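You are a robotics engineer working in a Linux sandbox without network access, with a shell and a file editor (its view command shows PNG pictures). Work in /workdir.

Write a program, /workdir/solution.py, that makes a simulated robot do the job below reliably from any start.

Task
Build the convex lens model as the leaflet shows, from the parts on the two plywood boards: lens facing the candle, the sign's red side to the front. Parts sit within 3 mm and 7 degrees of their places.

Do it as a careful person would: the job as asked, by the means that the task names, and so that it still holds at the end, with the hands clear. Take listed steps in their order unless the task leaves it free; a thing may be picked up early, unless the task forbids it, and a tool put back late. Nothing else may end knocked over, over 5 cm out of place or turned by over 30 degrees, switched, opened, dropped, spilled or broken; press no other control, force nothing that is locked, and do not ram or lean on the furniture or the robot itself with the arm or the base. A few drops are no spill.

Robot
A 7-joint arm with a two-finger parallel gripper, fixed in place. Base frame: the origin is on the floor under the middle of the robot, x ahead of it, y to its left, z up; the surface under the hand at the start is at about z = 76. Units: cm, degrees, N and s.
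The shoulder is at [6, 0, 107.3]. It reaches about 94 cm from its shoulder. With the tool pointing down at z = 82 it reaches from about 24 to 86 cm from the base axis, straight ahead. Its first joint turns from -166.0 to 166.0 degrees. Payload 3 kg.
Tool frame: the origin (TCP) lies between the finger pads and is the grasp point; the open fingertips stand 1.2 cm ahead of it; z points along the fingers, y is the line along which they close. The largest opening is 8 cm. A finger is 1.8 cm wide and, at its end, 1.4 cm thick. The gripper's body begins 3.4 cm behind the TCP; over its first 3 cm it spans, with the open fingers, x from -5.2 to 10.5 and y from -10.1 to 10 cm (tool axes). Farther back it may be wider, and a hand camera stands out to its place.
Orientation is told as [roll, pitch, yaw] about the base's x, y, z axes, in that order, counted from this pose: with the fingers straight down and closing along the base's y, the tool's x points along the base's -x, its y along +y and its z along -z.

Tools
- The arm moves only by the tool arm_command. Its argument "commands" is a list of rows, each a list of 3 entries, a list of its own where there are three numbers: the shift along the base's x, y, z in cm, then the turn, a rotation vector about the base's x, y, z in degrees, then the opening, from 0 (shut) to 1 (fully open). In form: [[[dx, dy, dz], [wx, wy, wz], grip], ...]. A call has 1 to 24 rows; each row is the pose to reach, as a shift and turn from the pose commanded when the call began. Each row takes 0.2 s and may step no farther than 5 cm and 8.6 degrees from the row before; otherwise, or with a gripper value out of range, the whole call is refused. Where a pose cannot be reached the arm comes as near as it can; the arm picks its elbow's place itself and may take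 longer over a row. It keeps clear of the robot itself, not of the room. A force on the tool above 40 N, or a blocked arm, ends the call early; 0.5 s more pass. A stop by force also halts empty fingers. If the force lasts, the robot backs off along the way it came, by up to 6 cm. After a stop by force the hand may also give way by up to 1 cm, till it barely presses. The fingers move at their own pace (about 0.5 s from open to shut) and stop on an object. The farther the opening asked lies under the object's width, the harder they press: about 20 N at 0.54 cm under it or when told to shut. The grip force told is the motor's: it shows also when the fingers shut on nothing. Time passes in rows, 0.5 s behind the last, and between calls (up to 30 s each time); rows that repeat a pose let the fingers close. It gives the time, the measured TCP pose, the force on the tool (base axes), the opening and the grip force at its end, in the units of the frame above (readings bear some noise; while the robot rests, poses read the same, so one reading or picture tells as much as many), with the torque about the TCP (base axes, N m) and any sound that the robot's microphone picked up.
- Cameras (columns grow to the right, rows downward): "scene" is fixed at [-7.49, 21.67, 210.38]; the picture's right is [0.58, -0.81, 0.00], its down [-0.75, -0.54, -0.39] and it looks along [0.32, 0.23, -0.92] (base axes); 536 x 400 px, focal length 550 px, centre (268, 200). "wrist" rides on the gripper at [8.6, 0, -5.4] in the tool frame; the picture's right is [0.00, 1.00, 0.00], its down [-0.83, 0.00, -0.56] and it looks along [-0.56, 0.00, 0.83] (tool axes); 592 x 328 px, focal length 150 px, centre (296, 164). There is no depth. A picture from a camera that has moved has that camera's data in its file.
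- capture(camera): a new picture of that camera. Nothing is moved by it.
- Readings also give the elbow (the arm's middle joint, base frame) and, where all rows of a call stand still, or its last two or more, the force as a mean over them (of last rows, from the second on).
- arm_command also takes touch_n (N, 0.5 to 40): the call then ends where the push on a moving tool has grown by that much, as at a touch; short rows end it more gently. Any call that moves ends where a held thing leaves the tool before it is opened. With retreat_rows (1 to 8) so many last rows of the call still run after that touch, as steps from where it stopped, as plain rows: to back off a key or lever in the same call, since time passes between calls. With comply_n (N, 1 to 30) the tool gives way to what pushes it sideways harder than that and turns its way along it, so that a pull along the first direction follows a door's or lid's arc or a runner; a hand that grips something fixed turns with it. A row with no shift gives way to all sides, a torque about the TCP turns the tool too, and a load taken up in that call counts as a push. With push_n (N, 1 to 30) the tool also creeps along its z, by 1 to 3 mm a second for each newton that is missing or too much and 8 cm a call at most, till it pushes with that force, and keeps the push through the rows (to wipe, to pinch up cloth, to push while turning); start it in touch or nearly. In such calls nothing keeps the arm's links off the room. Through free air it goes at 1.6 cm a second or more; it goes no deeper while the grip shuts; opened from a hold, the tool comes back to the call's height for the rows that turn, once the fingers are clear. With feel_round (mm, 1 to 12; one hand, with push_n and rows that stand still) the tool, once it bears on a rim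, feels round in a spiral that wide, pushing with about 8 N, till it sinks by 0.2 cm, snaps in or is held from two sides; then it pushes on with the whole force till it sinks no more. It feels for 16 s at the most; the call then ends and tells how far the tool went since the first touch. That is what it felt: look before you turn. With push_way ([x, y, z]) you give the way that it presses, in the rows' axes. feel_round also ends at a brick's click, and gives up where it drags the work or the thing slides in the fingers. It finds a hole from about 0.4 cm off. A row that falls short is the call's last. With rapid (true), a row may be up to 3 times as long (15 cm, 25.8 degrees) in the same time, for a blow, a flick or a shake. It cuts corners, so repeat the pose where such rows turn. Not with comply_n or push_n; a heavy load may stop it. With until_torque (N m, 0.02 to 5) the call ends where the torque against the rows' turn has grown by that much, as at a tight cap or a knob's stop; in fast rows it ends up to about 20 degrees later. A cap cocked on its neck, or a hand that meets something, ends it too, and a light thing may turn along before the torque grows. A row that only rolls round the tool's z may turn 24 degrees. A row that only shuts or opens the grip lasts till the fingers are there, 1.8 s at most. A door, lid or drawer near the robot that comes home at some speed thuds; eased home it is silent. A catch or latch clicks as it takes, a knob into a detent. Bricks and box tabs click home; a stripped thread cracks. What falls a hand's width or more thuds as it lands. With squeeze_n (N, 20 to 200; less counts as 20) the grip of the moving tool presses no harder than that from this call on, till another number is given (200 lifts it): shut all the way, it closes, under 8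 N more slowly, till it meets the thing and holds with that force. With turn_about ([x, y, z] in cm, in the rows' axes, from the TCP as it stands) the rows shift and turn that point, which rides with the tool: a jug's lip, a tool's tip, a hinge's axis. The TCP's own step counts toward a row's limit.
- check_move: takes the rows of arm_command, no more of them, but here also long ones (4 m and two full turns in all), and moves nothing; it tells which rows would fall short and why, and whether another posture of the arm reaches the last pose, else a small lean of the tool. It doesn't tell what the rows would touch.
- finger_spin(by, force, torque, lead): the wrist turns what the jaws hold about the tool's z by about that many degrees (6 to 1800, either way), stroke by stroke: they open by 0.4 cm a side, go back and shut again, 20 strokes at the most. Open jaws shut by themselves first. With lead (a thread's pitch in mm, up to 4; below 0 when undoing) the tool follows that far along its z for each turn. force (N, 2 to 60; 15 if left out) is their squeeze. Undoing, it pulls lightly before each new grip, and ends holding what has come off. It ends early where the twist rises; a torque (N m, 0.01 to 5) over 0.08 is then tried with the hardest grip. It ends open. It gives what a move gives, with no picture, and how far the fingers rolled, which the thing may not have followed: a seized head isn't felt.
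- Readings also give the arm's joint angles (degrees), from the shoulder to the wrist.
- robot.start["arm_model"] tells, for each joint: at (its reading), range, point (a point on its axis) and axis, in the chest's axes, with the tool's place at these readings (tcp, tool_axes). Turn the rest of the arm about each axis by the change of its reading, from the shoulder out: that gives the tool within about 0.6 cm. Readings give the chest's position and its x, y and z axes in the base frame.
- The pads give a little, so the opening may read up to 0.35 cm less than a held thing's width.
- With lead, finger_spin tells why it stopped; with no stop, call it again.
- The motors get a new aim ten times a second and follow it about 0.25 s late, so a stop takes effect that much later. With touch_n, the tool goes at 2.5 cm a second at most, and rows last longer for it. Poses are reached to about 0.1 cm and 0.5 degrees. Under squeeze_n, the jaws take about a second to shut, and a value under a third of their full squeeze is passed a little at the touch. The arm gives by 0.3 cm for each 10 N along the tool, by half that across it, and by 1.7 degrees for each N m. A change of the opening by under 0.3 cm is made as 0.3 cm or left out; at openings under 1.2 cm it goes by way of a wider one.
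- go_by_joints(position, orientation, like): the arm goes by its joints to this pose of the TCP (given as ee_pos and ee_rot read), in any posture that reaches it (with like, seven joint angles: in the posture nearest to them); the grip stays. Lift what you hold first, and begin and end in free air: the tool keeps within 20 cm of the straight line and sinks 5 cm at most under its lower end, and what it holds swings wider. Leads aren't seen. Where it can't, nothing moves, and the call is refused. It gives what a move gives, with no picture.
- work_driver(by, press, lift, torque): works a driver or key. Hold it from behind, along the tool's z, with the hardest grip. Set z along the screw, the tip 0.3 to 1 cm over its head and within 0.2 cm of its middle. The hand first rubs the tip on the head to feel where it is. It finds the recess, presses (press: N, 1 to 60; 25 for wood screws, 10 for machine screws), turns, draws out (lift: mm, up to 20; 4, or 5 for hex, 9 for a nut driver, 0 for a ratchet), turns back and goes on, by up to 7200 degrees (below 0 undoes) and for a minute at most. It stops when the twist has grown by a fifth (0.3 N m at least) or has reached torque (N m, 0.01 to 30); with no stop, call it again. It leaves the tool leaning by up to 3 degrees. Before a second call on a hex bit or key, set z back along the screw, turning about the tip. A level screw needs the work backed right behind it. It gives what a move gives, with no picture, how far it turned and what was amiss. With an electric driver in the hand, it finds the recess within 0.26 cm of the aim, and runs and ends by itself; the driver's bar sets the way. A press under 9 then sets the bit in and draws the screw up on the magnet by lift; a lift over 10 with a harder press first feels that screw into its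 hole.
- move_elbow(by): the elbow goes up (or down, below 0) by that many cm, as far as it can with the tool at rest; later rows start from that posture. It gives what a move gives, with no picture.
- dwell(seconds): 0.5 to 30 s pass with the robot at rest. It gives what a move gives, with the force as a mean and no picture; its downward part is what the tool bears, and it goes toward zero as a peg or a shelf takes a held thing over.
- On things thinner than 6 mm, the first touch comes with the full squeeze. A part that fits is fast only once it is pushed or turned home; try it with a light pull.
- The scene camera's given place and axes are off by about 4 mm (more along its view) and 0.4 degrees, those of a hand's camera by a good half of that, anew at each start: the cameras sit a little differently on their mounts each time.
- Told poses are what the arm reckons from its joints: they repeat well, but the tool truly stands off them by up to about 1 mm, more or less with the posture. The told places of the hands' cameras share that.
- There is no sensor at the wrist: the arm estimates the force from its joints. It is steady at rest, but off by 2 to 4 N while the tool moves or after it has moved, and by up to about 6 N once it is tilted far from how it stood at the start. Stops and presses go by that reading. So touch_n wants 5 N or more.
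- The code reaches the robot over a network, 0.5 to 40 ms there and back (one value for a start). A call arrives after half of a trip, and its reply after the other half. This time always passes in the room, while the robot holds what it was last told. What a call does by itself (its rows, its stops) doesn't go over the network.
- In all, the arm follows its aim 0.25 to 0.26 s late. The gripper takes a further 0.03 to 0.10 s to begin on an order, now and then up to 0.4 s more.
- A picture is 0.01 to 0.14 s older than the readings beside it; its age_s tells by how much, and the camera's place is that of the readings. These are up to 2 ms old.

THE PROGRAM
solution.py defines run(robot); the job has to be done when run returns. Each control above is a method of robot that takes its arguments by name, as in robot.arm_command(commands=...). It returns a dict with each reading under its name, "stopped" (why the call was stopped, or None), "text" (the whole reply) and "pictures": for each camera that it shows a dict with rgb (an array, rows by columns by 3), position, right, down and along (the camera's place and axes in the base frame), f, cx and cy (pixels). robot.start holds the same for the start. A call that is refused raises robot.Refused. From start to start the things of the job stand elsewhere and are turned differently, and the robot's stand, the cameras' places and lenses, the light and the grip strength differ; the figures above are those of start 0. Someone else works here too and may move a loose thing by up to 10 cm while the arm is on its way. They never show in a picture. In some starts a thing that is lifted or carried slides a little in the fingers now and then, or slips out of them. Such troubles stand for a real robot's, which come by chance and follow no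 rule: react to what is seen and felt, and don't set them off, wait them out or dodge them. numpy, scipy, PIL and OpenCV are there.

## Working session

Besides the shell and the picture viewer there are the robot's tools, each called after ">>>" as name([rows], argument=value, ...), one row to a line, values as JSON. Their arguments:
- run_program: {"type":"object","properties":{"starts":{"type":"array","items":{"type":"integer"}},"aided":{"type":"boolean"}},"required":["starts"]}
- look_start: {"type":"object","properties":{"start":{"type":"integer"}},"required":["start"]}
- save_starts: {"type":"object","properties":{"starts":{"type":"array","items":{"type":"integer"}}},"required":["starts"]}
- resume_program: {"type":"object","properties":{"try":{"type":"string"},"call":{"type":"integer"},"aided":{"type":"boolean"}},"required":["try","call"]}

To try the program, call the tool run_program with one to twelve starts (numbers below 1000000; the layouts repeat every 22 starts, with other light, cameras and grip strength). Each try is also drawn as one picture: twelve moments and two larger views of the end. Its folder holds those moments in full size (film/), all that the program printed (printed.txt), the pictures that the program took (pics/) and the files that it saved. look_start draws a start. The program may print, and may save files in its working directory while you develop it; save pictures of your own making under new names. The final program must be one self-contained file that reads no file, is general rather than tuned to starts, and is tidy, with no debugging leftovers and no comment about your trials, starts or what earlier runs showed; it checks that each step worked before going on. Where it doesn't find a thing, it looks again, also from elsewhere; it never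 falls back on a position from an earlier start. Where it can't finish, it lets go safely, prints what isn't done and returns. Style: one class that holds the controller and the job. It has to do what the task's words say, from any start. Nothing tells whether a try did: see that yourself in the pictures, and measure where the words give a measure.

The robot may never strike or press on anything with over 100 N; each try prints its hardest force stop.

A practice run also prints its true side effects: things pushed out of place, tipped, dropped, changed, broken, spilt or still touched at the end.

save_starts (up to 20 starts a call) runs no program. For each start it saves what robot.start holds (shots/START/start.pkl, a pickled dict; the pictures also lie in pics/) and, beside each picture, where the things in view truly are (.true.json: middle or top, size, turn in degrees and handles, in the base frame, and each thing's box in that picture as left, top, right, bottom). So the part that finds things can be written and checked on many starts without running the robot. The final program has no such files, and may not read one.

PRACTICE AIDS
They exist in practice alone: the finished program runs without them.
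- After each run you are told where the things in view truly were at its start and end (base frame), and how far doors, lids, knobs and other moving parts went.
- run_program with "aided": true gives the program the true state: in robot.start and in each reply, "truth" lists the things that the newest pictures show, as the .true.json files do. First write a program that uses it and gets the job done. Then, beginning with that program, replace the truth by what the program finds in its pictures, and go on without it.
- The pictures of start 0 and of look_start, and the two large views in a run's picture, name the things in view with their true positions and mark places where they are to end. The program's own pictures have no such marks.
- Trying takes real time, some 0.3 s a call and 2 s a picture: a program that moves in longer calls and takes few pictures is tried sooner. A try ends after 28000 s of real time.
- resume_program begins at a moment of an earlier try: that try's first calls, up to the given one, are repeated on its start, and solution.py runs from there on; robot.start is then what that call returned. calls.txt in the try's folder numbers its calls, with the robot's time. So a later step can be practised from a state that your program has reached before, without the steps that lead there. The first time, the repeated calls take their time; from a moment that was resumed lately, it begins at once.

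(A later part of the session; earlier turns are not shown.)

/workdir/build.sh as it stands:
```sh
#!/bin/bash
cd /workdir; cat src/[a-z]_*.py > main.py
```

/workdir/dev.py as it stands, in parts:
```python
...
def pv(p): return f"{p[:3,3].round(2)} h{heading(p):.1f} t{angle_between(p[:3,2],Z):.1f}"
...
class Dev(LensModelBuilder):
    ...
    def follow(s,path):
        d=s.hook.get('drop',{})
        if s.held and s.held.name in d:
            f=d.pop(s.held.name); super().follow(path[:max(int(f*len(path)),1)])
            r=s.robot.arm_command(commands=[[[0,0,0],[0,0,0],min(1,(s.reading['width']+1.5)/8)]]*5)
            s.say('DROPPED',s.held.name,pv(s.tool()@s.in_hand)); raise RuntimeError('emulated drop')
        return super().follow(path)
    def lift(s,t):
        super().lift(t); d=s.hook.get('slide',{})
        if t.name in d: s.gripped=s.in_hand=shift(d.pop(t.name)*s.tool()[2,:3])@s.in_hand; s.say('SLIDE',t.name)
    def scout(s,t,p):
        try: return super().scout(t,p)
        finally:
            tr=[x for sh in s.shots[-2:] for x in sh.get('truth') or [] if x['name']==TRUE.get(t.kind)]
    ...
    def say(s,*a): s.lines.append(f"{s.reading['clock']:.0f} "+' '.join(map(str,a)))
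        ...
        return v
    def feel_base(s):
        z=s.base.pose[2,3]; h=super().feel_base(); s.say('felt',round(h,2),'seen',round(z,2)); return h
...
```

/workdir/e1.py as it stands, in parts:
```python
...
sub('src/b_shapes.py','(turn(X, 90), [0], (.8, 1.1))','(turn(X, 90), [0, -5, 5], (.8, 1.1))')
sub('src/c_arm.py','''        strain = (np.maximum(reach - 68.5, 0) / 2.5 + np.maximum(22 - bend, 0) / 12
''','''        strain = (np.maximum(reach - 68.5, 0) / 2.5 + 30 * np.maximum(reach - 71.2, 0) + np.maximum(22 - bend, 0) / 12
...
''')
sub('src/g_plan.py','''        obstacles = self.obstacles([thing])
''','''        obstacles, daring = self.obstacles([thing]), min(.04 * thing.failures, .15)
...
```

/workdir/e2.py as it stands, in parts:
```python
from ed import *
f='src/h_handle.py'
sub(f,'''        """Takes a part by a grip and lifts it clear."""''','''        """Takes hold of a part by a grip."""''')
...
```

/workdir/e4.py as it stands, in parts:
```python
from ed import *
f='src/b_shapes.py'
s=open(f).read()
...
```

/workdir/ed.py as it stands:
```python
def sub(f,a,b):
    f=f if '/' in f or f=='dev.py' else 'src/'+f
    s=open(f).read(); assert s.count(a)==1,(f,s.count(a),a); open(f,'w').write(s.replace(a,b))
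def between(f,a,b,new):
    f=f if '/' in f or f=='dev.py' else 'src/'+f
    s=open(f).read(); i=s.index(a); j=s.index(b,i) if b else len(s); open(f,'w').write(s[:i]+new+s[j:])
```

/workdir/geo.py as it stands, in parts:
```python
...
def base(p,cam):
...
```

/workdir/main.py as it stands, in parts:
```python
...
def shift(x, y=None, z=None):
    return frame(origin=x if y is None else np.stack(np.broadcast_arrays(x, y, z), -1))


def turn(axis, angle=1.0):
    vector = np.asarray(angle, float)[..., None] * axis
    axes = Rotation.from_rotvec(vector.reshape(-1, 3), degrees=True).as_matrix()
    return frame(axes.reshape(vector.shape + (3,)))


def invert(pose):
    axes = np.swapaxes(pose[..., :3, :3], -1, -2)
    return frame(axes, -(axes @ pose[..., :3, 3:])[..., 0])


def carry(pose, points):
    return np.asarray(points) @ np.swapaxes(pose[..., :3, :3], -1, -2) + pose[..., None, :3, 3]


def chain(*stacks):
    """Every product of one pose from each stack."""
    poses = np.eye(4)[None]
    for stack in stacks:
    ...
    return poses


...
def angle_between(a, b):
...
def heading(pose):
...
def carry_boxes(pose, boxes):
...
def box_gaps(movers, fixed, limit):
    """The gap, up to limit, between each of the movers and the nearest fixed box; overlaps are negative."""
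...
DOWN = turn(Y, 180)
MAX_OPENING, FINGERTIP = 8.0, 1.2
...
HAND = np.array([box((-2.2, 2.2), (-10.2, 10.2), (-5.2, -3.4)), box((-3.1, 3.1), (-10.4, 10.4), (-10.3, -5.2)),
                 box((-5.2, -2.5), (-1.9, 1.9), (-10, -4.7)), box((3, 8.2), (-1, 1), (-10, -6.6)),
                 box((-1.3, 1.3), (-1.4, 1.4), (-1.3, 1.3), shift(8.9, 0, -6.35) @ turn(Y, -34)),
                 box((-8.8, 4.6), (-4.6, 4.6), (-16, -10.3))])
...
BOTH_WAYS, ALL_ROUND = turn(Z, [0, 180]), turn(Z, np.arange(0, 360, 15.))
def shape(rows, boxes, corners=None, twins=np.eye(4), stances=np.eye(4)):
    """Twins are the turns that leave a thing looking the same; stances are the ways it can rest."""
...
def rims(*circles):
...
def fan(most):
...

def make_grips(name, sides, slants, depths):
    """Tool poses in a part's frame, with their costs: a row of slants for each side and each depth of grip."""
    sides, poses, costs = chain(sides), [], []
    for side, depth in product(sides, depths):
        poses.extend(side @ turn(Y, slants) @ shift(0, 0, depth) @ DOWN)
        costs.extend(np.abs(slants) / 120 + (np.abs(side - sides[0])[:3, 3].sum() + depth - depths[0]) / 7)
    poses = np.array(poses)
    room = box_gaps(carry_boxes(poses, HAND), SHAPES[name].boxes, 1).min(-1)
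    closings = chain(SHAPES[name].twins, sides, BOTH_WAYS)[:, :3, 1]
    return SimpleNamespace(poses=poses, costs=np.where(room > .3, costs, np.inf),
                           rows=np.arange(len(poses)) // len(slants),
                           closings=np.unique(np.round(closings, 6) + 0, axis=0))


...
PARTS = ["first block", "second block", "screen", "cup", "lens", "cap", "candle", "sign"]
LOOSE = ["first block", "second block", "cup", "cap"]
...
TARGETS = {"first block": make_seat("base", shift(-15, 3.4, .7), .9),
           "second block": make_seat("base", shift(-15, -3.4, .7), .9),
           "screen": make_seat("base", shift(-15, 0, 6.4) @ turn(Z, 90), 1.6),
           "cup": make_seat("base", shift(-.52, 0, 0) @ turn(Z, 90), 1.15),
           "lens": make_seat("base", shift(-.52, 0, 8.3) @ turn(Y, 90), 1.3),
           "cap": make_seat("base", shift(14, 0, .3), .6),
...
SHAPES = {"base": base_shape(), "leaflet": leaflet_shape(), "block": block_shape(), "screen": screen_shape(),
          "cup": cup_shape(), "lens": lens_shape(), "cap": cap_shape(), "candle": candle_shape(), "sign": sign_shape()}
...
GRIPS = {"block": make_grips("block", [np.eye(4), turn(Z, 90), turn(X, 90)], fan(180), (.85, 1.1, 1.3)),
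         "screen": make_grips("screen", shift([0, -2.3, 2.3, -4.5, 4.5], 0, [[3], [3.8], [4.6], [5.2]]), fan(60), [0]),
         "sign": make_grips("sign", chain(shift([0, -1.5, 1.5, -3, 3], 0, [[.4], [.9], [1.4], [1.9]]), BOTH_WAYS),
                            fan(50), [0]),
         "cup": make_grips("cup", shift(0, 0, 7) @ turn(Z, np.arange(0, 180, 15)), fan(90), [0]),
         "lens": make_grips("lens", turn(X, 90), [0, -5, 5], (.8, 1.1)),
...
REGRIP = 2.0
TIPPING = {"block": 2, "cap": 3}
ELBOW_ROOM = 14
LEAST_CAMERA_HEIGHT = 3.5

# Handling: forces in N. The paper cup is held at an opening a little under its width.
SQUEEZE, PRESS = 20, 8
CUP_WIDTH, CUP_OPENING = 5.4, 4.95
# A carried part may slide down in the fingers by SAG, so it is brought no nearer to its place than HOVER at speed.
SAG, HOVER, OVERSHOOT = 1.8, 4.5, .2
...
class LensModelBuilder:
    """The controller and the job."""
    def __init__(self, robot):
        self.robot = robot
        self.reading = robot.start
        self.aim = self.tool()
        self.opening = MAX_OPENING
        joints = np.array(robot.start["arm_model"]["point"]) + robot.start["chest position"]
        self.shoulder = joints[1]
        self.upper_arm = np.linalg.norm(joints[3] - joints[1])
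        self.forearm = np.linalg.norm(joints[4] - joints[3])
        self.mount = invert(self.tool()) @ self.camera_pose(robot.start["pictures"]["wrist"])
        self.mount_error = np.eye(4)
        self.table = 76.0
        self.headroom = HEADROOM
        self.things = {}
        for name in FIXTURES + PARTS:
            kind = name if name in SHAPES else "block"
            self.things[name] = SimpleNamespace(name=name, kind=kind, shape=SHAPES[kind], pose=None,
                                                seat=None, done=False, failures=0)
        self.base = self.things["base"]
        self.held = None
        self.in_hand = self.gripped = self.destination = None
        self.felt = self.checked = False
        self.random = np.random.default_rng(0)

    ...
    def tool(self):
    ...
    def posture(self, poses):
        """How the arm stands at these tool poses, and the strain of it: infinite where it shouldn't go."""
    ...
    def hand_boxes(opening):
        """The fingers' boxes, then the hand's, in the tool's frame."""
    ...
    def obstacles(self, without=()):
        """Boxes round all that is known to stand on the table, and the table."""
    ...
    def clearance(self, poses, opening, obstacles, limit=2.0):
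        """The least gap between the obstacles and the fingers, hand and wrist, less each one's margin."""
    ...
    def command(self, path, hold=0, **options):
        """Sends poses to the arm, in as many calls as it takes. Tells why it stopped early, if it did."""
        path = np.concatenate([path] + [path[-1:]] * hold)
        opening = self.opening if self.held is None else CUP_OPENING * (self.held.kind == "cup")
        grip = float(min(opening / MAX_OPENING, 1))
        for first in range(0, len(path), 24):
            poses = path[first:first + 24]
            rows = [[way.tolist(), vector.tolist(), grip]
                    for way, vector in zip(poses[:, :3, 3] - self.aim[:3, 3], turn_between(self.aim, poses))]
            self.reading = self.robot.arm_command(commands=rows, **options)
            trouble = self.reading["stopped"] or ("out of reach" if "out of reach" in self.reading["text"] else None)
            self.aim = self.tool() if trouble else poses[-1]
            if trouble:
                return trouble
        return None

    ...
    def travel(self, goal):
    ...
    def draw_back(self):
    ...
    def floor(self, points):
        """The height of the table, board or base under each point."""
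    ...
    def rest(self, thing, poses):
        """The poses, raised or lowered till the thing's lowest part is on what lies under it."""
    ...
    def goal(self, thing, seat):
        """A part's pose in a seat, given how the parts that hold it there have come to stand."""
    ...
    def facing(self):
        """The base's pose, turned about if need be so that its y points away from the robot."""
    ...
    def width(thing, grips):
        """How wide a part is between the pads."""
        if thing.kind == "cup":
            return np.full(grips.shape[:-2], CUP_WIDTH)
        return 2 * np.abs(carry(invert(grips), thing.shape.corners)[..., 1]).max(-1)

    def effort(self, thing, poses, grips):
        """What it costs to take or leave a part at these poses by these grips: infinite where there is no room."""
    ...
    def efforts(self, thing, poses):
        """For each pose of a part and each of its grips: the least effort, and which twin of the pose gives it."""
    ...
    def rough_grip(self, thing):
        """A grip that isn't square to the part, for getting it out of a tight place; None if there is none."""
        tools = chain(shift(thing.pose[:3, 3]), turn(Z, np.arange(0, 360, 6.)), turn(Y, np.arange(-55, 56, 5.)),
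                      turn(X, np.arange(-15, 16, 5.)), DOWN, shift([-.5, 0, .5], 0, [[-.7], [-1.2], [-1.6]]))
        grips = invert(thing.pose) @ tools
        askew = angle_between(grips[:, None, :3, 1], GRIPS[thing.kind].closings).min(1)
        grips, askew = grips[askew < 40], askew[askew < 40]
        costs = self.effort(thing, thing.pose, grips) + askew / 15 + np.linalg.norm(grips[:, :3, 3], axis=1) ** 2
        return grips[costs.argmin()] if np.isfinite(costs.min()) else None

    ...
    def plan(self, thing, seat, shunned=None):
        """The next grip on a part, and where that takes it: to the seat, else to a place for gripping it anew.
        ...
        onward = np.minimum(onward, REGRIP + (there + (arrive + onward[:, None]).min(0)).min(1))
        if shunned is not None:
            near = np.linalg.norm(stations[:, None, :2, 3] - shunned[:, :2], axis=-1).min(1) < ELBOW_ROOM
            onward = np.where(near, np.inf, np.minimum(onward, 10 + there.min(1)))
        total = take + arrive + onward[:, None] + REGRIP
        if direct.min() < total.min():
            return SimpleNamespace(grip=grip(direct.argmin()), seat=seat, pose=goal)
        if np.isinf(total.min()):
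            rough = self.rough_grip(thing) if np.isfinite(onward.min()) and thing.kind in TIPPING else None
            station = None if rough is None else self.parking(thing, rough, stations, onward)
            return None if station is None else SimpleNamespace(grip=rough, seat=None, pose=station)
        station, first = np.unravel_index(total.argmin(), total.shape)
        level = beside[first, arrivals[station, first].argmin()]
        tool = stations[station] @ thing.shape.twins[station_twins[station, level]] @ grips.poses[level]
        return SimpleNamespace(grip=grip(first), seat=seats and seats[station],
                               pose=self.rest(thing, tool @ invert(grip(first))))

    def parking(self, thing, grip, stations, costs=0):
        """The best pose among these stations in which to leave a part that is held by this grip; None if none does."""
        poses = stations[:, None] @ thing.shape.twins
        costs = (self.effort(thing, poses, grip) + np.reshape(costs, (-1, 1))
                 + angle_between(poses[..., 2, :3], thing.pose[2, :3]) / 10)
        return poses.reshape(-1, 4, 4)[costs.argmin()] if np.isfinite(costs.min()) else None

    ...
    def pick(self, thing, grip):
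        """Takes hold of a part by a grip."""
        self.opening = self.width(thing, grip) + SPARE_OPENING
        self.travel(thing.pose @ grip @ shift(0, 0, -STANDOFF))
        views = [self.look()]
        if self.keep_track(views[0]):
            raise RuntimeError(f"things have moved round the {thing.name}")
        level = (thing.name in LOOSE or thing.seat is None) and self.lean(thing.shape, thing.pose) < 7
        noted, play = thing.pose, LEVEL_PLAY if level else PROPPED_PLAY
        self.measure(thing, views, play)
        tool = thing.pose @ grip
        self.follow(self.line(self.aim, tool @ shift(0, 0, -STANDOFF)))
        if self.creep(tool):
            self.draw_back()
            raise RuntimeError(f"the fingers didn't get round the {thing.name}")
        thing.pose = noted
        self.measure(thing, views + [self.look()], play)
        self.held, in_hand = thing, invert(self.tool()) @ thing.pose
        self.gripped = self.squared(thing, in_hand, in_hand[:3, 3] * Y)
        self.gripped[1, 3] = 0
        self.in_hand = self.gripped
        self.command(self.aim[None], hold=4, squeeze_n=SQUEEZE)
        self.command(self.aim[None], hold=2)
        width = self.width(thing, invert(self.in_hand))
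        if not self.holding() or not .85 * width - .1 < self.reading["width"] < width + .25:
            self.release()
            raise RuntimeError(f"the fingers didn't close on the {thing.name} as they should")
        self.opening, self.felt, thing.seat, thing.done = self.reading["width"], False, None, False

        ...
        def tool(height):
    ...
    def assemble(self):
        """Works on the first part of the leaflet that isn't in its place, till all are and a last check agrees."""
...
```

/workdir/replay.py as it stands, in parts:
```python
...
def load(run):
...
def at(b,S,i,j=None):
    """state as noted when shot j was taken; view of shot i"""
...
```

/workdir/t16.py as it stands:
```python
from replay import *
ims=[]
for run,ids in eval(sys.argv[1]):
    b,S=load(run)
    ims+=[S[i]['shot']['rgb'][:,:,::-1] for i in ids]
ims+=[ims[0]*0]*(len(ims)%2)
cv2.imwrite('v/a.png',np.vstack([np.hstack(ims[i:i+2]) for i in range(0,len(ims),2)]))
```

```bash
cd /workdir && echo '{}' > hooks.json && python3 t16.py "[('034_start1023',[43,49,50,51]),('034_start1024',[43,46,47,48])]"; grep -E "PLAN|locate cup" runs/034_start1024/log.txt | sed -n 4,14p;  grep -E "PLAN|TROUBLE" runs/029_start5/log.txt | head -20
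```

```text
232 PLAN second block [-0.29 66.54 79.22] h127.4 t0.0 tool tilt 0.0 grip [-0.   0.   1.1] station None
287 PLAN screen [ 4.72 81.04 82.19] h-43.6 t1.8 tool tilt 10.0 grip [ 0.  -0.2  3.8] station None
346  locate cup [44] 12 [50.67 37.34 77.66] h16.5 t0.1 seat0 ['0.46/0.62', '0.14/0.64']
351  locate cup [44, 45] 2.5 [50.68 37.32 77.64] h16.7 t0.1 seat0 ['0.98/1.25', '0.11/1.25']
351 PLAN cup [50.68 37.32 77.64] h16.7 t0.1 tool tilt 0.0 grip [-0. -0.  7.] station None
379  locate cup [49, 50] 28 [47.23 44.36 79.55] h-166.4 t97.0 seat0 ['0.51/0.66', '0.50/0.66']
392  locate cup [51] 12 [47.14 44.39 79.51] h134.1 t95.6 seat0 ['0.26/0.36', '0.26/0.36']
399  locate cup [51, 52] 2.5 [47.26 44.47 79.54] h96.0 t97.0 seat0 ['0.53/0.72', '0.53/0.72']
405  locate cup [51, 52, 53] 2.5 [47.27 44.43 79.54] h-166.7 t97.1 seat0 ['0.69/1.00', '0.68/1.00']
414  locate cup [51, 52, 53, 54] 2.5 [47.26 44.43 79.54] h-166.8 t97.0 seat0 ['0.96/1.35', '0.95/1.35']
414 PLAN cup none
130 PLAN first block [ 6.1  72.81 79.28] h13.8 t0.0 tool tilt 0.0 grip [0.  0.  1.1] station None
192 PLAN second block [-6.16 76.15 79.25] h-3.7 t0.0 tool tilt 0.0 grip [ 0.  -0.   1.1] station None
241 PLAN screen [ 6.54 84.06 82.2 ] h-40.4 t1.9 tool tilt 11.0 grip [ 4.5 -0.3  3. ] station None
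314 PLAN cup [56.56 32.92 77.69] h141.4 t0.0 tool tilt 0.0 grip [-0. -0.  7.] station None
334 TROUBLE emulated drop
375 PLAN cup none
375 PLAN cup none
375 TROUBLE no grip takes the cup to its place
399 PLAN cup none
399 PLAN cup none
399 TROUBLE no grip takes the cup to its place
423 PLAN cup none
423 PLAN cup none
423 TROUBLE no grip takes the cup to its place
448 PLAN cup none
448 PLAN cup none
448 TROUBLE no grip takes the cup to its place
472 PLAN cup none
472 PLAN cup none
472 TROUBLE no grip takes the cup to its place
```

View /workdir/v/a.png

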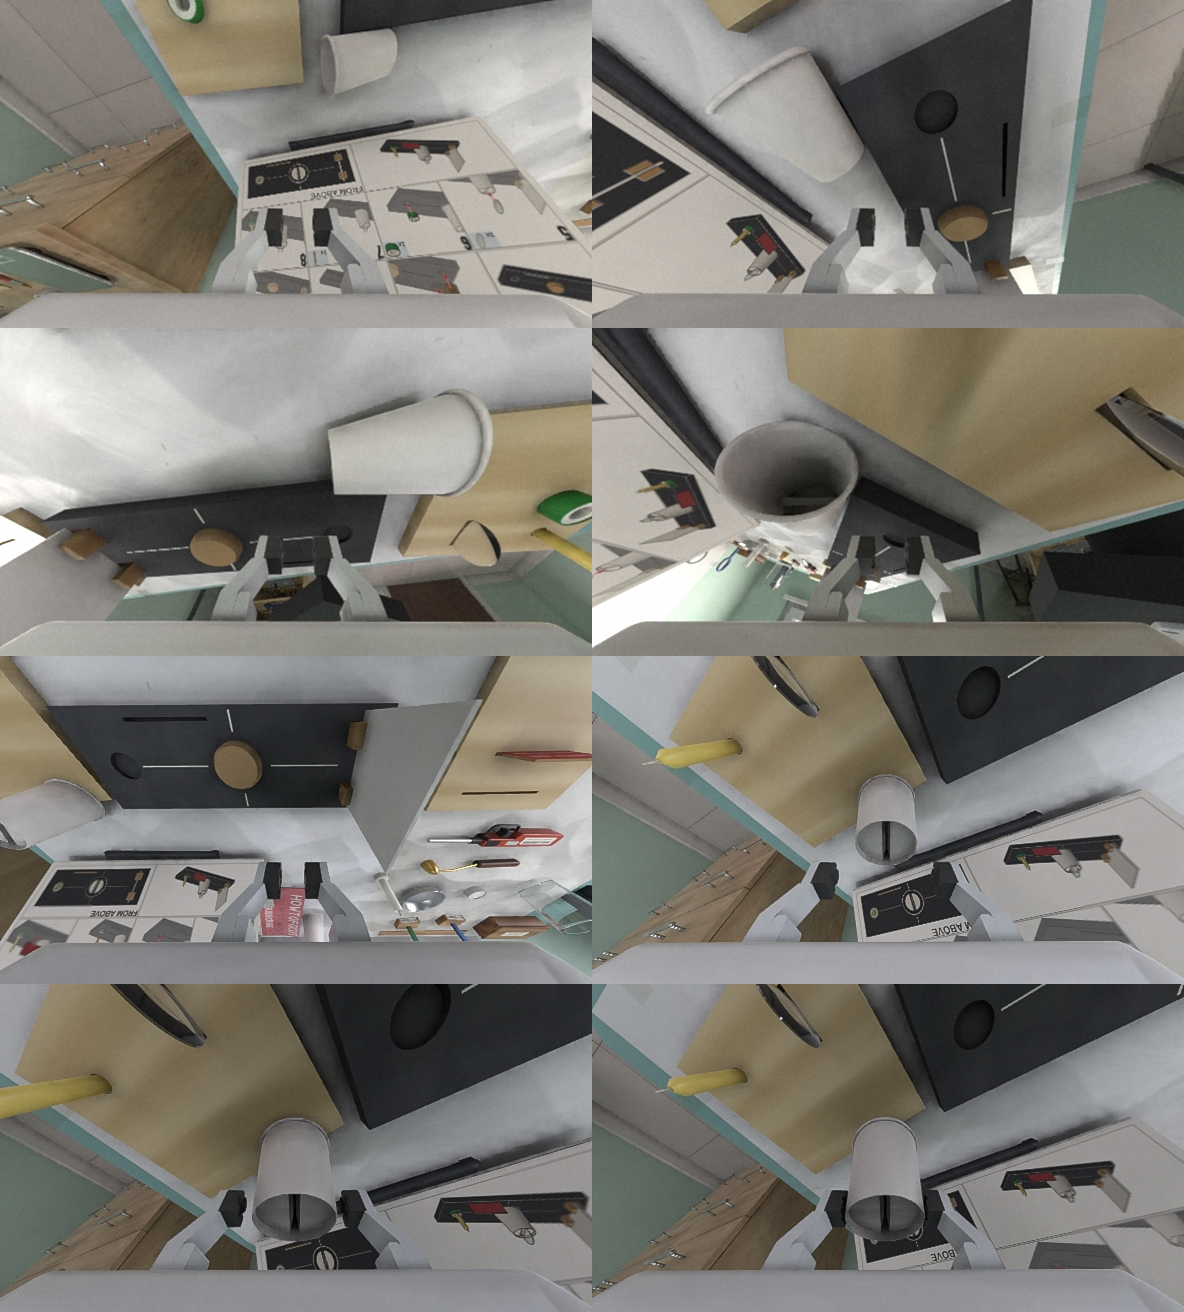

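```bash
cd /workdir && cat > t27.py <<'E'
from replay import *
for run,j in (('034_start1023',52),('034_start1024',55),('029_start5',-3)):
    b,S=load(run); at(b,S,j); t=b.things['cup']; b.held=None
    print(run,pv(t.pose),'axis',t.pose[:3,2].round(2), 'in base',(invert(b.base.pose)@t.pose)[:3,3].round(1),(invert(b.base.pose)@t.pose)[:3,2].round(2), 'leaflet',(invert(b.base.pose)@b.things['leaflet'].pose)[:3,3].round(1))
    c,tw=b.efforts(t,np.stack([t.pose,b.goal(t,TARGETS['cup'])])); print(np.isfinite(c).sum(1))
    tools=((t.pose@t.shape.twins)[:,None]@GRIPS['cup'].poses[np.isfinite(GRIPS['cup'].costs)]).reshape(-1,4,4)
    tools=tools[(angle_between(tools[:,:3,2],-Z)<62)&(abs(tools[:,2,1])<.45)]
    print(len(tools), np.isfinite(b.posture(tools).strain).sum())
    tools=tools[np.isfinite(b.posture(tools).strain)]
    op=6.6
    cl=b.clearance(tools,op,b.obstacles([t]))
    for T in tools[np.argsort(-cl)[:5]]:
        print(angle_between(T[:3,2],-Z).round(),T[2,1].round(2),{n:box_gaps(carry_boxes(T,b.hand_boxes(op)),carry_boxes(x.pose,x.shape.boxes),.6).round(1) for n,x in b.things.items() if x is not t and box_gaps(carry_boxes(T,b.hand_boxes(op)),carry_boxes(x.pose,x.shape.boxes),.6).min()<.6}, b.clearance(T,op,b.obstacles([t])).round(2))
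    print('rough',b.rough_grip(t))
E
python3 t27.py
```

```text
034_start1023 [52.87 38.66 79.52] h-136.7 t97.0 axis [-0.68  0.72 -0.12] in base [20.7  9.8  1.1] [-0.99 -0.1  -0.12] leaflet [16.5 21.2 -0. ]
[  0 134]
32 16
23.0 0.26 {'base': array([ 0.6,  0.6,  0.6, -0.2,  0.6,  0.6,  0.6,  0.6,  0.6,  0.6,  0.6,  0.6]), 'leaflet': array([0.6, 0.6, 0.6, 0.6, 0.6, 0.6, 0.2, 0.6, 0.6, 0.6, 0.6, 0.6])} -0.32
31.0 0.26 {'base': array([ 0.6,  0.6,  0.6, -0.3,  0.6,  0.6,  0.6,  0.6,  0.6,  0.6,  0.6,  0.6]), 'leaflet': array([ 0.6,  0.6,  0.6,  0.6,  0.6,  0.6, -0.3,  0.6,  0.6,  0.6,  0.6,  0.6])} -0.58
40.0 0.26 {'base': array([ 0.6,  0.6,  0.6, -0.3,  0.6,  0.6,  0.6,  0.6,  0.6,  0.6,  0.6,  0.6]), 'leaflet': array([ 0.6,  0.6,  0.6,  0.6,  0.6,  0.6, -0.4, -0.1,  0.6,  0.6,  0.6,  0.6])} -0.62
49.0 0.26 {'base': array([ 0.6,  0.6,  0.6, -0.3,  0.6,  0.6,  0.6,  0.6,  0.4,  0.6,  0.6,  0.6]), 'leaflet': array([ 0.6,  0.6,  0.6,  0.6,  0.6,  0.6, -0.4, -0.6,  0.6,  0.6,  0.6,  0.6])} -0.85
7.0 -0.0 {'base': array([ 0.6,  0.6,  0.6, -1. ,  0.6,  0.6,  0.6,  0.6,  0.6,  0.6,  0.6,  0.6])} -1.1
rough [[ 0.02  1.    0.   -0.  ]
 [-0.12  0.   -0.99  0.69]
 [-0.99  0.02  0.12 -0.09]
 [ 0.    0.    0.    1.  ]]
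034_start1024 [47.26 44.43 79.54] h-166.8 t97.0 axis [ 0.97  0.23 -0.12] in base [18.   7.9  1.2] [ 0.53  0.84 -0.12] leaflet [19.8 17.9 -0.1]
[  0 136]
32 18
7.0 -0.0 {'leaflet': array([ 0.6,  0.6,  0.6, -0.9,  0.3,  0.3, -1.8, -1.9,  0.3,  0.6,  0.6, -1.5])} -2.14
23.0 0.26 {'leaflet': array([ 0.6,  0.6,  0.6, -0.1,  0.6,  0.6, -0.9, -1. , -0. ,  0.6,  0.6, -2. ])} -2.2
7.0 0.0 {'leaflet': array([-0.9,  0.3,  0.3,  0.6,  0.6,  0.6, -1.8, -1.9,  0.6, -0.8, -2.9,  0.6])} -3.15
31.0 -0.26 {'leaflet': array([-0.1,  0.6,  0.6,  0.6,  0.6,  0.6, -1.5, -2. ,  0.6, -3. , -2.2, -0.2])} -3.24
17.0 0.0 {'leaflet': array([-0.8,  0.1,  0. ,  0.6,  0.6,  0.6, -2.4, -2.8,  0.6, -2.2, -3.2,  0.1])} -3.44
rough [[-0.12  0.    0.99 -0.69]
 [-0.02 -1.    0.   -0.  ]
 [ 0.99 -0.02  0.12 -0.09]
 [ 0.    0.    0.    1.  ]]
029_start5 [54.49 49.92 79.5 ] h28.8 t97.0 axis [ 0.48 -0.87 -0.12] in base [25.7  9.9  1.2] [ 0.97 -0.22 -0.12] leaflet [23.7 13.7 -0. ]
[  0 115]
32 32
23.0 -0.26 {'leaflet': array([-0.1,  0.6,  0.6,  0.6,  0.6,  0.6, -0.6,  0.5,  0.6,  0.6,  0.6,  0.6])} -0.85
23.0 0.26 {'leaflet': array([ 0.6,  0.6,  0.6, -0.1,  0.6,  0.6, -0.6,  0.5,  0.6,  0.6,  0.6,  0.6])} -0.85
31.0 -0.26 {'lens board': array([0.6, 0.6, 0.6, 0.6, 0.6, 0.6, 0.3, 0.6, 0.6, 0.6, 0.6, 0.6]), 'leaflet': array([-0.2,  0.6,  0.6,  0.6,  0.6,  0.6, -0.9,  0.1,  0.6,  0.6,  0.6,  0.6])} -1.18
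31.0 0.26 {'lens board': array([0.6, 0.6, 0.6, 0.6, 0.6, 0.6, 0.3, 0.6, 0.6, 0.6, 0.6, 0.6]), 'leaflet': array([ 0.6,  0.6,  0.6, -0.2,  0.6,  0.6, -0.9,  0.1,  0.6,  0.6,  0.6,  0.6])} -1.18
40.0 -0.26 {'lens board': array([ 0.6,  0.6,  0.6,  0.6,  0.6,  0.6, -0.3,  0.5,  0.6,  0.6,  0.6,  0.6]), 'leaflet': array([-0.3,  0.4,  0.6,  0.6,  0.6,  0.6, -1.3, -0.5,  0.6,  0.6,  0.6,  0.6])} -1.57
rough [[-0.65 -0.72  0.25 -0.18]
 [ 0.01 -0.33 -0.94  0.66]
 [ 0.76 -0.61  0.22 -0.16]
 [ 0.    0.    0.    1.  ]]
```

```bash
cd /workdir && cat t11.py | head -40; cat > t28.py <<'E'
from replay import *
import pickle
# sample lying cups round the carry path of each layout
rng=np.random.default_rng(1); out=[]
runs=[f'032_start{s}' for s in list(range(1001,1011))]+[f'033_start{s}' for s in range(1011,1023)]
for run in runs:
    try: b,S=load(run)
    except Exception as e: print(run,'missing'); continue
    j=next(i for i,s in enumerate(S) if s['held']=='cup')-1
    at(b,S,j); t=b.things['cup']; b.held=None
    a,g=t.pose[:3,3],b.goal(t,TARGETS['cup'])[:3,3]
    n=6000
    pl=a+rng.random((n,1))*(g-a)+rng.normal(size=(n,3))*(5,5,0)
    poses=shift(pl)@turn(Z,rng.random(n)*360)@turn(Y,97)@turn(Z,rng.random(n)*180)@shift(0,0,-3.8)
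    poses=b.rest(t,poses)
    c=carry(poses,t.shape.corners); ends=np.stack([poses[:,:3,3],(poses@shift(0,0,7.6))[:,:3,3]],1)
    fl=b.floor(ends); ok=fl[:,0]==fl[:,1]
    pts=carry(poses,rims(*[(3.32-.1155*(z-.5),z) for z in np.arange(.5,7.7,.7)],(3.5,0)))
    ob=b.obstacles([t])[1:]; gap=np.full(n,9.)
    for o in ob:
        d=np.abs((pts-o[:3,3])@o[:3,:3])-o[3,:3]
        gg=(np.linalg.norm(np.maximum(d,0),axis=-1)+np.minimum(d.max(-1),0)).min(1)
        sup=np.abs(o[2,3]+o[3,2]-fl[:,0])<.05
        gap=np.minimum(gap,np.where(sup,9,gg))
    loc=(invert(b.facing())@poses)[:,:3,3]
    ok&=(gap>-.02)&(loc[:,1]>-9)
    near=np.flatnonzero(ok&(gap<.3))[:14]; free=np.flatnonzero(ok&(gap>=.3))[:6]
    out.append((run,j,poses[np.r_[near,free]]))
    print(run,len(near),len(free),(invert(b.facing())@b.things['leaflet'].pose)[:3,3].round(1),round(heading(invert(b.facing())@b.things['leaflet'].pose)))
pickle.dump(out,open('v/cups.pkl','wb'))
E
python3 t28.py; nproc
```

```text
from replay import *
for run in sys.argv[1:]:
    b,S=load(run); k=next(i for i,s in enumerate(S) if s['held'])-1
    at(b,S,k); print(run,end=' ')
    for n in PARTS:
        t=b.things[n]; t0=time.time(); w=b.plan(t,TARGETS[n])
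        if n in STORED or w is None: print(n,w and (w.grip[:3,3].round(1).tolist(),int(angle_between((t.pose@w.grip)[:3,2],-Z)),'' if w.seat is TARGETS[n] else 'ST'),end=' ')
        t.pose=b.goal(t,TARGETS[n]); t.seat=TARGETS[n]
    print()
032_start1001 14 6 [16.3 21.5 -0.2] 5
032_start1002 14 6 [19.5 17.9 -0.1] 1
032_start1003 14 6 [10.8 21.4 -0.1] 13
032_start1004 14 6 [22.1  9.2 -0.1] -12
032_start1005 14 6 [23.  14.8 -0.1] 3
032_start1006 14 6 [23.6 17.2 -0. ] -3
032_start1007 14 6 [22.  14.4 -0.2] -18
032_start1008 14 6 [13.4 17.4 -0. ] 13
032_start1009 14 6 [25.  22.3  0.1] 1
032_start1010 14 6 [25.4 15.4 -0. ] 6
033_start1011 14 6 [18.5 10.  -0.2] -10
033_start1012 14 6 [25.9 14.6 -0.1] -7
033_start1013 14 6 [18.9 16.6 -0.1] -2
033_start1014 14 6 [20.1 13.2 -0.1] -8
033_start1015 14 6 [28.3 11.7 -0.1] -3
033_start1016 14 6 [23.7 13.3  0. ] 6
033_start1017 14 6 [24.1 14.1  0. ] -2
033_start1018 14 6 [29.9  4.4 -0.1] -21
033_start1019 14 6 [12.1 16.9 -0.2] 12
033_start1020 14 6 [18.3 11.   0. ] -11
033_start1021 14 6 [23.5 15.   0. ] 2
033_start1022 14 6 [17.8 11.  -0.2] -2
2
```

```bash
cd /workdir && cat > t29.py <<'E'
from replay import *
import pickle
out=pickle.load(open('v/cups.pkl','rb')); res=[]
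t0=time.time()
for run,j,poses in out:
    b,S=load(run); at(b,S,j); t=b.things['cup']; b.held=None; t.failures=2; row=''
    for p in poses:
        t.pose=p
        c,_=b.efforts(t,p[None]); reg=np.isfinite(c).any()
        r=reg or (len(sys.argv)>1 and b.rough_grip(t) is not None)
        row+='.' if reg else 'r' if r else 'X'
    res.append(row); print(run,row,flush=True)
s=''.join(res); print({k:s.count(k) for k in '.rX'},time.time()-t0)
pickle.dump(res,open('v/cupres.pkl','wb'))
E
python3 t29.py
```

```text
032_start1001 .XX.XXX.....X......X
032_start1002 X..X.XX.X.......X..X
032_start1003 .....XXX...X...XX...
032_start1004 ....XXX.X.X.........
032_start1005 X.X....X..X.X.......
032_start1006 .X...XX.X.X.....X...
032_start1007 XX..X.XX..XXX..X.X..
032_start1008 .X..X...XX..XX......
032_start1009 X.X.XXXX.....X..X..X
032_start1010 ..XX.X...X....X.....
033_start1011 .X....X.X.X.X.......
033_start1012 ..X......X..........
033_start1013 .....XX..........X..
033_start1014 X..X........X...X...
033_start1015 .X..X..X..X....X....
033_start1016 .XXX.......X.X......
033_start1017 ..X.X.....X.........
033_start1018 X.XXX...X.XXXXX.X.X.
033_start1019 ..X..X...XXXXX....X.
033_start1020 XX...X.X............
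033_start1021 X..X.....X...X......
033_start1022 ............X.X.....
{'.': 317, 'r': 0, 'X': 123} 6.3169097900390625
```

```bash
cd /workdir && cat > t30.py <<'E'
from replay import *
import main, pickle
out=pickle.load(open('v/cups.pkl','rb')); res=pickle.load(open('v/cupres.pkl','rb'))
def width(thing,grips):
    a=np.arcsin(np.abs(grips[...,2,1]))
    return (5.4+.23*(7-grips[...,2,3]))/np.cos(a)+1.8*np.tan(a)
LensModelBuilder.width=staticmethod(width)
def grid(zs,rolls,depths,askews,slants=fan(90)):
    g=chain(shift(0,0,zs),turn(Z,rolls),turn(X,askews),turn(Y,slants),shift(0,0,depths),DOWN)
    room=box_gaps(carry_boxes(g,HAND),SHAPES['cup'].boxes,1).min(-1)
    return g[(room>.3)&(width(None,g)<7.4)]
opts={'z3':grid([7,4.6,2.2],np.arange(0,360,15),[0],[0]),
 'z3d':grid([7,4.6,2.2],np.arange(0,360,15),[0,.7],[0]),
 'z4d':grid([7,5,3,1.2],np.arange(0,360,15),[0,.7],[0]),
 'z4d,r7':grid([7,5,3,1.2],np.arange(0,360,7.5),[0,.7],[0]),
 'z4d,ask':grid([7,5,3,1.2],np.arange(0,360,15),[0,.7],[0,-10,10,-20,20]),
 'z4d,r7,ask':grid([7,5,3,1.2],np.arange(0,360,7.5),[0,.7],[0,-10,10,-20,20])}
cnt={k:0 for k in opts}; left=[]
for (run,j,poses),row in zip(out,res):
    b,S=load(run); at(b,S,j); t=b.things['cup']; b.held=None; t.failures=2
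    for p,r in zip(poses,row):
        if r!='X': continue
        t.pose=p
        for k,g in opts.items():
            f=np.isfinite(b.effort(t,p,g)).any(); cnt[k]+=not f
        if not f:
            left.append((run,j,p)); L=invert(b.things['leaflet'].pose)@p@shift(0,0,3.8); F=invert(b.facing())@p@shift(0,0,3.8)
            print(run,'facing',F[:3,3].round(1),'leaflet',L[:3,3].round(1),L[:3,2].round(2),'r',np.hypot(*p[:2,3]).round())
print(cnt,{k:len(g) for k,g in opts.items()})
pickle.dump(left,open('v/cupleft.pkl','wb'))
E
python3 t30.py
```

```text
032_start1006 facing [-10.7   0.6   2.9] leaflet [-33.3 -18.5   3.1] [-0.5  -0.86 -0.12] r 73.0
032_start1008 facing [-1.3  9.5  0.6] leaflet [-16.1  -4.3   0.7] [-0.99  0.1  -0.12] r 83.0
032_start1010 facing [25.3 10.5  0.6] leaflet [-0.7 -4.9  0.6] [-0.99 -0.02 -0.12] r 72.0
033_start1011 facing [-10.    1.7   3. ] leaflet [-26.6 -13.1   3.2] [-0.49  0.86 -0.12] r 63.0
033_start1013 facing [ 9.4 11.7  0.6] leaflet [-9.4 -5.3  0.7] [-0.99 -0.1  -0.12] r 65.0
033_start1015 facing [-11.   -1.4   3. ] leaflet [-38.6 -15.2   3. ] [-0.05  0.99 -0.12] r 57.0
033_start1018 facing [11.   1.8  3. ] leaflet [-16.8  -9.2   3.2] [ 0.59 -0.8  -0.12] r 73.0
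033_start1018 facing [9.4 0.7 3. ] leaflet [-17.8 -10.9   3.1] [ 0.07  0.99 -0.12] r 65.0
033_start1018 facing [9.7 0.5 3. ] leaflet [-17.5 -10.9   3.2] [ 0.7  -0.71 -0.12] r 71.0
033_start1021 facing [-10.    0.3   3. ] leaflet [-34.  -13.5   3.1] [-0.44  0.89 -0.12] r 67.0
033_start1021 facing [2.5 9.2 0.6] leaflet [-21.2  -5.1   0.7] [ 0.99 -0.09 -0.12] r 78.0
{'z3': 123, 'z3d': 29, 'z4d': 22, 'z4d,r7': 15, 'z4d,ask': 14, 'z4d,r7,ask': 11} {'z3': 448, 'z3d': 1200, 'z4d': 1488, 'z4d,r7': 2944, 'z4d,ask': 6944, 'z4d,r7,ask': 13792}
```

```bash
cd /workdir && cp -r src src_v5 && cat ed.py && cat > e6.py <<'E'
from ed import *
sub('src/b_x.py','''TIPPING = {"block": 2, "cap": 3}
''','''TIPPING = {"block": 2, "cap": 3}
# For rough grips: heights along a part's axis, and where the TCP may stand from there in the tool's axes
SQUAT = ([0], shift([-.5, 0, .5], 0, [[-.7], [-1.2], [-1.6]]))
ROUGH_GRIPS = {"block": SQUAT, "cap": SQUAT, "cup": ([1.4, 3.2, 5.1, 7], shift(0, 0, [0, -.7]))}
''')
sub('src/b_x.py','''CUP_WIDTH, CUP_OPENING = 5.4, 4.95
''','''CUP_WIDTH, CUP_TAPER, CUP_GIVE = 7.01, .23, .45
''')
sub('src/b_x.py','''        self.opening = MAX_OPENING
''','''        self.opening = self.clench = MAX_OPENING
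''')
sub('src/c_arm.py','''        opening = self.opening if self.held is None else CUP_OPENING * (self.held.kind == "cup")
        grip = float(min(opening / MAX_OPENING, 1))
''','''        grip = float(min((self.clench if self.held else self.opening) / MAX_OPENING, 1))
''')
sub('src/g_plan.py','''            return np.full(grips.shape[:-2], CUP_WIDTH)
''','''            askew = np.arcsin(np.minimum(np.abs(grips[..., 2, 1]), .9))
            return (CUP_WIDTH - CUP_TAPER * grips[..., 2, 3]) / np.cos(askew) + 1.8 * np.tan(askew)
''')
between('src/g_plan.py','''        tools = chain(shift(thing.pose[:3, 3]), turn(Z''','''        return grips[costs.argmin()] if''','''        heights, offsets = ROUGH_GRIPS[thing.kind]
        tools = chain(shift(carry(thing.pose, np.outer(heights, Z))), turn(Z, np.arange(0, 360, 6.)),
                      turn(Y, np.arange(-55, 56, 5.)), turn(X, np.arange(-25, 26, 5.)), DOWN)
        askew = angle_between((tools[:, :3, 1] @ thing.pose[:3, :3])[:, None], GRIPS[thing.kind].closings).min(1)
        grips, offsets = chain(invert(thing.pose), tools[askew < 40], offsets), chain(offsets)
        costs = (askew[askew < 40, None] / 15 + np.linalg.norm(offsets[:, :3, 3], axis=1) ** 2).ravel()
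        fitting = (self.width(thing, grips) < MAX_OPENING - .8) & clears(grips, thing.shape)
        grips = grips[fitting]
        costs = costs[fitting] + self.effort(thing, thing.pose, grips)
''')
sub('src/g_plan.py','''thing.kind in TIPPING else None''','''thing.name in LOOSE else None''')
sub('src/g_plan.py','''        poses = stations[:, None] @ thing.shape.twins
        costs = (self.effort''','''        poses = stations[:, None] @ (ALL_ROUND if thing.kind == "cup" else thing.shape.twins)
        costs = (self.effort''')
sub('src/b_shapes.py','''def make_grips(''','''def clears(grips, part):
    """Whether the hand's body keeps off a part at each grip."""
    return box_gaps(carry_boxes(grips, HAND), part.boxes, .5).min(-1) > .3


def make_grips(''')
sub('src/b_shapes.py','''    room = box_gaps(carry_boxes(poses, HAND), SHAPES[name].boxes, 1).min(-1)
''','')
sub('src/b_shapes.py','np.where(room > .3, costs, np.inf)','np.where(clears(poses, SHAPES[name]), costs, np.inf)')
sub('src/h_handle.py','''        self.command(self.aim[None], hold=4, squeeze_n=SQUEEZE)
        self.command(self.aim[None], hold=2)
        width = self.width(thing, invert(self.in_hand))
''','''        width = self.width(thing, invert(self.in_hand))
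        self.clench = width - CUP_GIVE if thing.kind == "cup" else 0.0
        self.command(self.aim[None], hold=4, squeeze_n=SQUEEZE)
        self.command(self.aim[None], hold=2)
''')
E
python3 e6.py && ./build.sh && sed -n '/def rough_grip/,/def waystations/p' main.py
```

```text
def sub(f,a,b):
    f=f if '/' in f or f=='dev.py' else 'src/'+f
    s=open(f).read(); assert s.count(a)==1,(f,s.count(a),a); open(f,'w').write(s.replace(a,b))
def between(f,a,b,new):
    f=f if '/' in f or f=='dev.py' else 'src/'+f
    s=open(f).read(); i=s.index(a); j=s.index(b,i) if b else len(s); open(f,'w').write(s[:i]+new+s[j:])Traceback (most recent call last):
  File "/workdir/e6.py", line 11, in <module>
    sub('src/b_x.py','''        self.opening = MAX_OPENING
    ~~~^^^^^^^^^^^^^^^^^^^^^^^^^^^^^^^^^^^^^^^^^^^^^^^^^^^
    ''','''        self.opening = self.clench = MAX_OPENING
    ^^^^^^^^^^^^^^^^^^^^^^^^^^^^^^^^^^^^^^^^^^^^^^^^^^^^^^^
    ''')
    ^^^^
  File "/workdir/ed.py", line 3, in sub
    s=open(f).read(); assert s.count(a)==1,(f,s.count(a),a); open(f,'w').write(s.replace(a,b))
                             ^^^^^^^^^^^^^
AssertionError: ('src/b_x.py', 0, '        self.opening = MAX_OPENING\n')
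```

```bash
cd /workdir && cp src_v5/* src/ && sed -i "s|sub('src/b_x.py','''        self.opening = MAX|sub('src/c_arm.py','''        self.opening = MAX|" e6.py && python3 e6.py && ./build.sh && sed -n '/def rough_grip/,/def waystations/p' main.py
```

```text
    def rough_grip(self, thing):
        """A grip that isn't square to the part, for getting it out of a tight place; None if there is none."""
        heights, offsets = ROUGH_GRIPS[thing.kind]
        tools = chain(shift(carry(thing.pose, np.outer(heights, Z))), turn(Z, np.arange(0, 360, 6.)),
                      turn(Y, np.arange(-55, 56, 5.)), turn(X, np.arange(-25, 26, 5.)), DOWN)
        askew = angle_between((tools[:, :3, 1] @ thing.pose[:3, :3])[:, None], GRIPS[thing.kind].closings).min(1)
        grips, offsets = chain(invert(thing.pose), tools[askew < 40], offsets), chain(offsets)
        costs = (askew[askew < 40, None] / 15 + np.linalg.norm(offsets[:, :3, 3], axis=1) ** 2).ravel()
        fitting = (self.width(thing, grips) < MAX_OPENING - .8) & clears(grips, thing.shape)
        grips = grips[fitting]
        costs = costs[fitting] + self.effort(thing, thing.pose, grips)
        return grips[costs.argmin()] if np.isfinite(costs.min()) else None

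    def waystations(self, thing):
```

```bash
cd /workdir && sed -i 's/\[1.4, 3.2, 5.1, 7\]/[1.8, 3.5, 5.2, 7]/' src/b_x.py && ./build.sh && cat > t31.py <<'E'
from replay import *
import pickle
out=pickle.load(open('v/cups.pkl','rb')); res=pickle.load(open('v/cupres.pkl','rb'))
k=int(sys.argv[1]); n=bad=0
for (run,j,poses),row in list(zip(out,res))[k::2]:
    b,S=load(run); at(b,S,j); t=b.things['cup']; b.held=None; t.failures=1; s=''; t0=time.time(); m=0
    for p,r in list(zip(poses,row))[::2]:
        t.pose=p; w=b.plan(t,TARGETS['cup']); m+=1
        s+=' '+r+('-' if w is None else 'D' if w.seat else 'U' if w.pose[2,2]>.9 else 'L')
        n+=1; bad+=w is None
    print(run,s,round((time.time()-t0)/m,1),flush=True)
print(n,bad)
E
export OMP_NUM_THREADS=1; (python3 t31.py 0 > v/o0.txt & python3 t31.py 1 > v/o1.txt; wait); cat v/o0.txt v/o1.txt
```

```text
032_start1001  .D XL XL XL .L .D XL .D .L .L 1.7
032_start1003  .L .U .U XL .D .U .L .L XL .U 1.5
032_start1005  XL XL .L .D .L XL XL .L .L .L 1.8
032_start1007  XL .D XL XL .D XL XL .L .D .L 2.1
032_start1009  XL XL XL XL .L .D .D .L XL .D 2.3
033_start1011  .D .D .L XL XL X- XL .D .L .D 1.9
033_start1013  .L .D .D XL .D .U .D .D .L .U 1.3
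033_start1015  .L .L X- .U .L XL .D .D .D .L 1.7
033_start1017  .L XL XL .L .L XL .L .L .L .L 2.2
033_start1019  .D XL .D .D .L XL XL .U .U XL 2.2
033_start1021  X- .D .U .D .L .D .L .L .D .L 1.4
110 3
032_start1002  XL .L .L XL XL .D .L .D XL .D 2.2
032_start1004  .L .L XL XL XL XL .L .L .D .L 1.8
032_start1006  .D .D .L XL XL XL .L .L XL .L 1.6
032_start1008  .L .L XL .U XL .L X- .L .L .D 1.7
032_start1010  .L XL .L .L .D .L .L XL .U .D 1.6
033_start1012  .L XL .U .D .L .L .L .D .U .D 1.3
033_start1014  XL .L .U .U .L .L XL .L XL .L 2.0
033_start1016  .L XL .L .L .D .L .L .D .D .U 1.0
033_start1018  XL XL XL .L XL XL XL X- XL XL 2.9
033_start1020  XL .D .D .L .D .D .D .L .D .D 1.4
033_start1022  .L .L .D .U .U .U XL XL .U .U 1.6
110 2
```

```bash
cd /workdir && cat > e7.py <<'E'
from ed import *
sub('dev.py','''        d=s.hook.get('drop',{})
''','''        d=s.hook.get('drop',{})
        if s.held and s.held.name=='cup' and s.hook.get('lay',0):
            s.hook['lay']-=1; rng=np.random.default_rng(s.hook['seed']+s.hook['lay']); n=3000
            at=carry(s.facing(),np.c_[rng.uniform(5,28,n),rng.uniform(5,14,n),np.full(n,3.)])
            P=shift(at)@turn(Z,rng.random(n)*360)@turn(Y,56)@shift(0,0,-3.8)@turn(Z,rng.random(n)*360)
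            ok=np.isfinite(s.effort(s.held,P,invert(s.in_hand)))&(box_gaps(carry_boxes(P,s.held.shape.boxes),s.obstacles(),1).min(-1)>0)
            keep,s.hook['lay']=s.hook['lay'],0
            if ok.any():
                s.travel(P[ok.argmax()]@invert(s.in_hand)); s.hook['lay']=keep
                s.robot.arm_command(commands=[[[0,0,0],[0,0,0],1]]*8); s.opening=8; h,s.held=s.held,None; s.draw_back(); s.held=h; s.clench=8; s.reading['grasp_force']=0
                s.say('DROPPED',s.held.name,pv(s.tool()@s.in_hand)); raise RuntimeError('emulated drop')
''')
sub('dev.py','''    def feel_base(s):''','''    def assemble(s):
        if 'only' in s.hook:
            for n in PARTS: s.things[n].done=n not in s.hook['only']
            s.check_model=lambda: setattr(s,'checked',True)
        super().assemble()
    def feel_base(s):''')
E
python3 e7.py && python3 - <<'E'
import json
h={"1023":{"drop":{"cup":.25},"only":["cup"]},"1024":{"drop":{"cup":.35},"only":["cup"]}}
for s in range(1033,1043): h[str(s)]={"lay":1,"seed":s*7,"only":["cup"]}
json.dump(h,open('/workdir/hooks.json','w'))
E
cat solution.py
```

```text
import sys; sys.path.insert(0,'/workdir')
from dev import run
```

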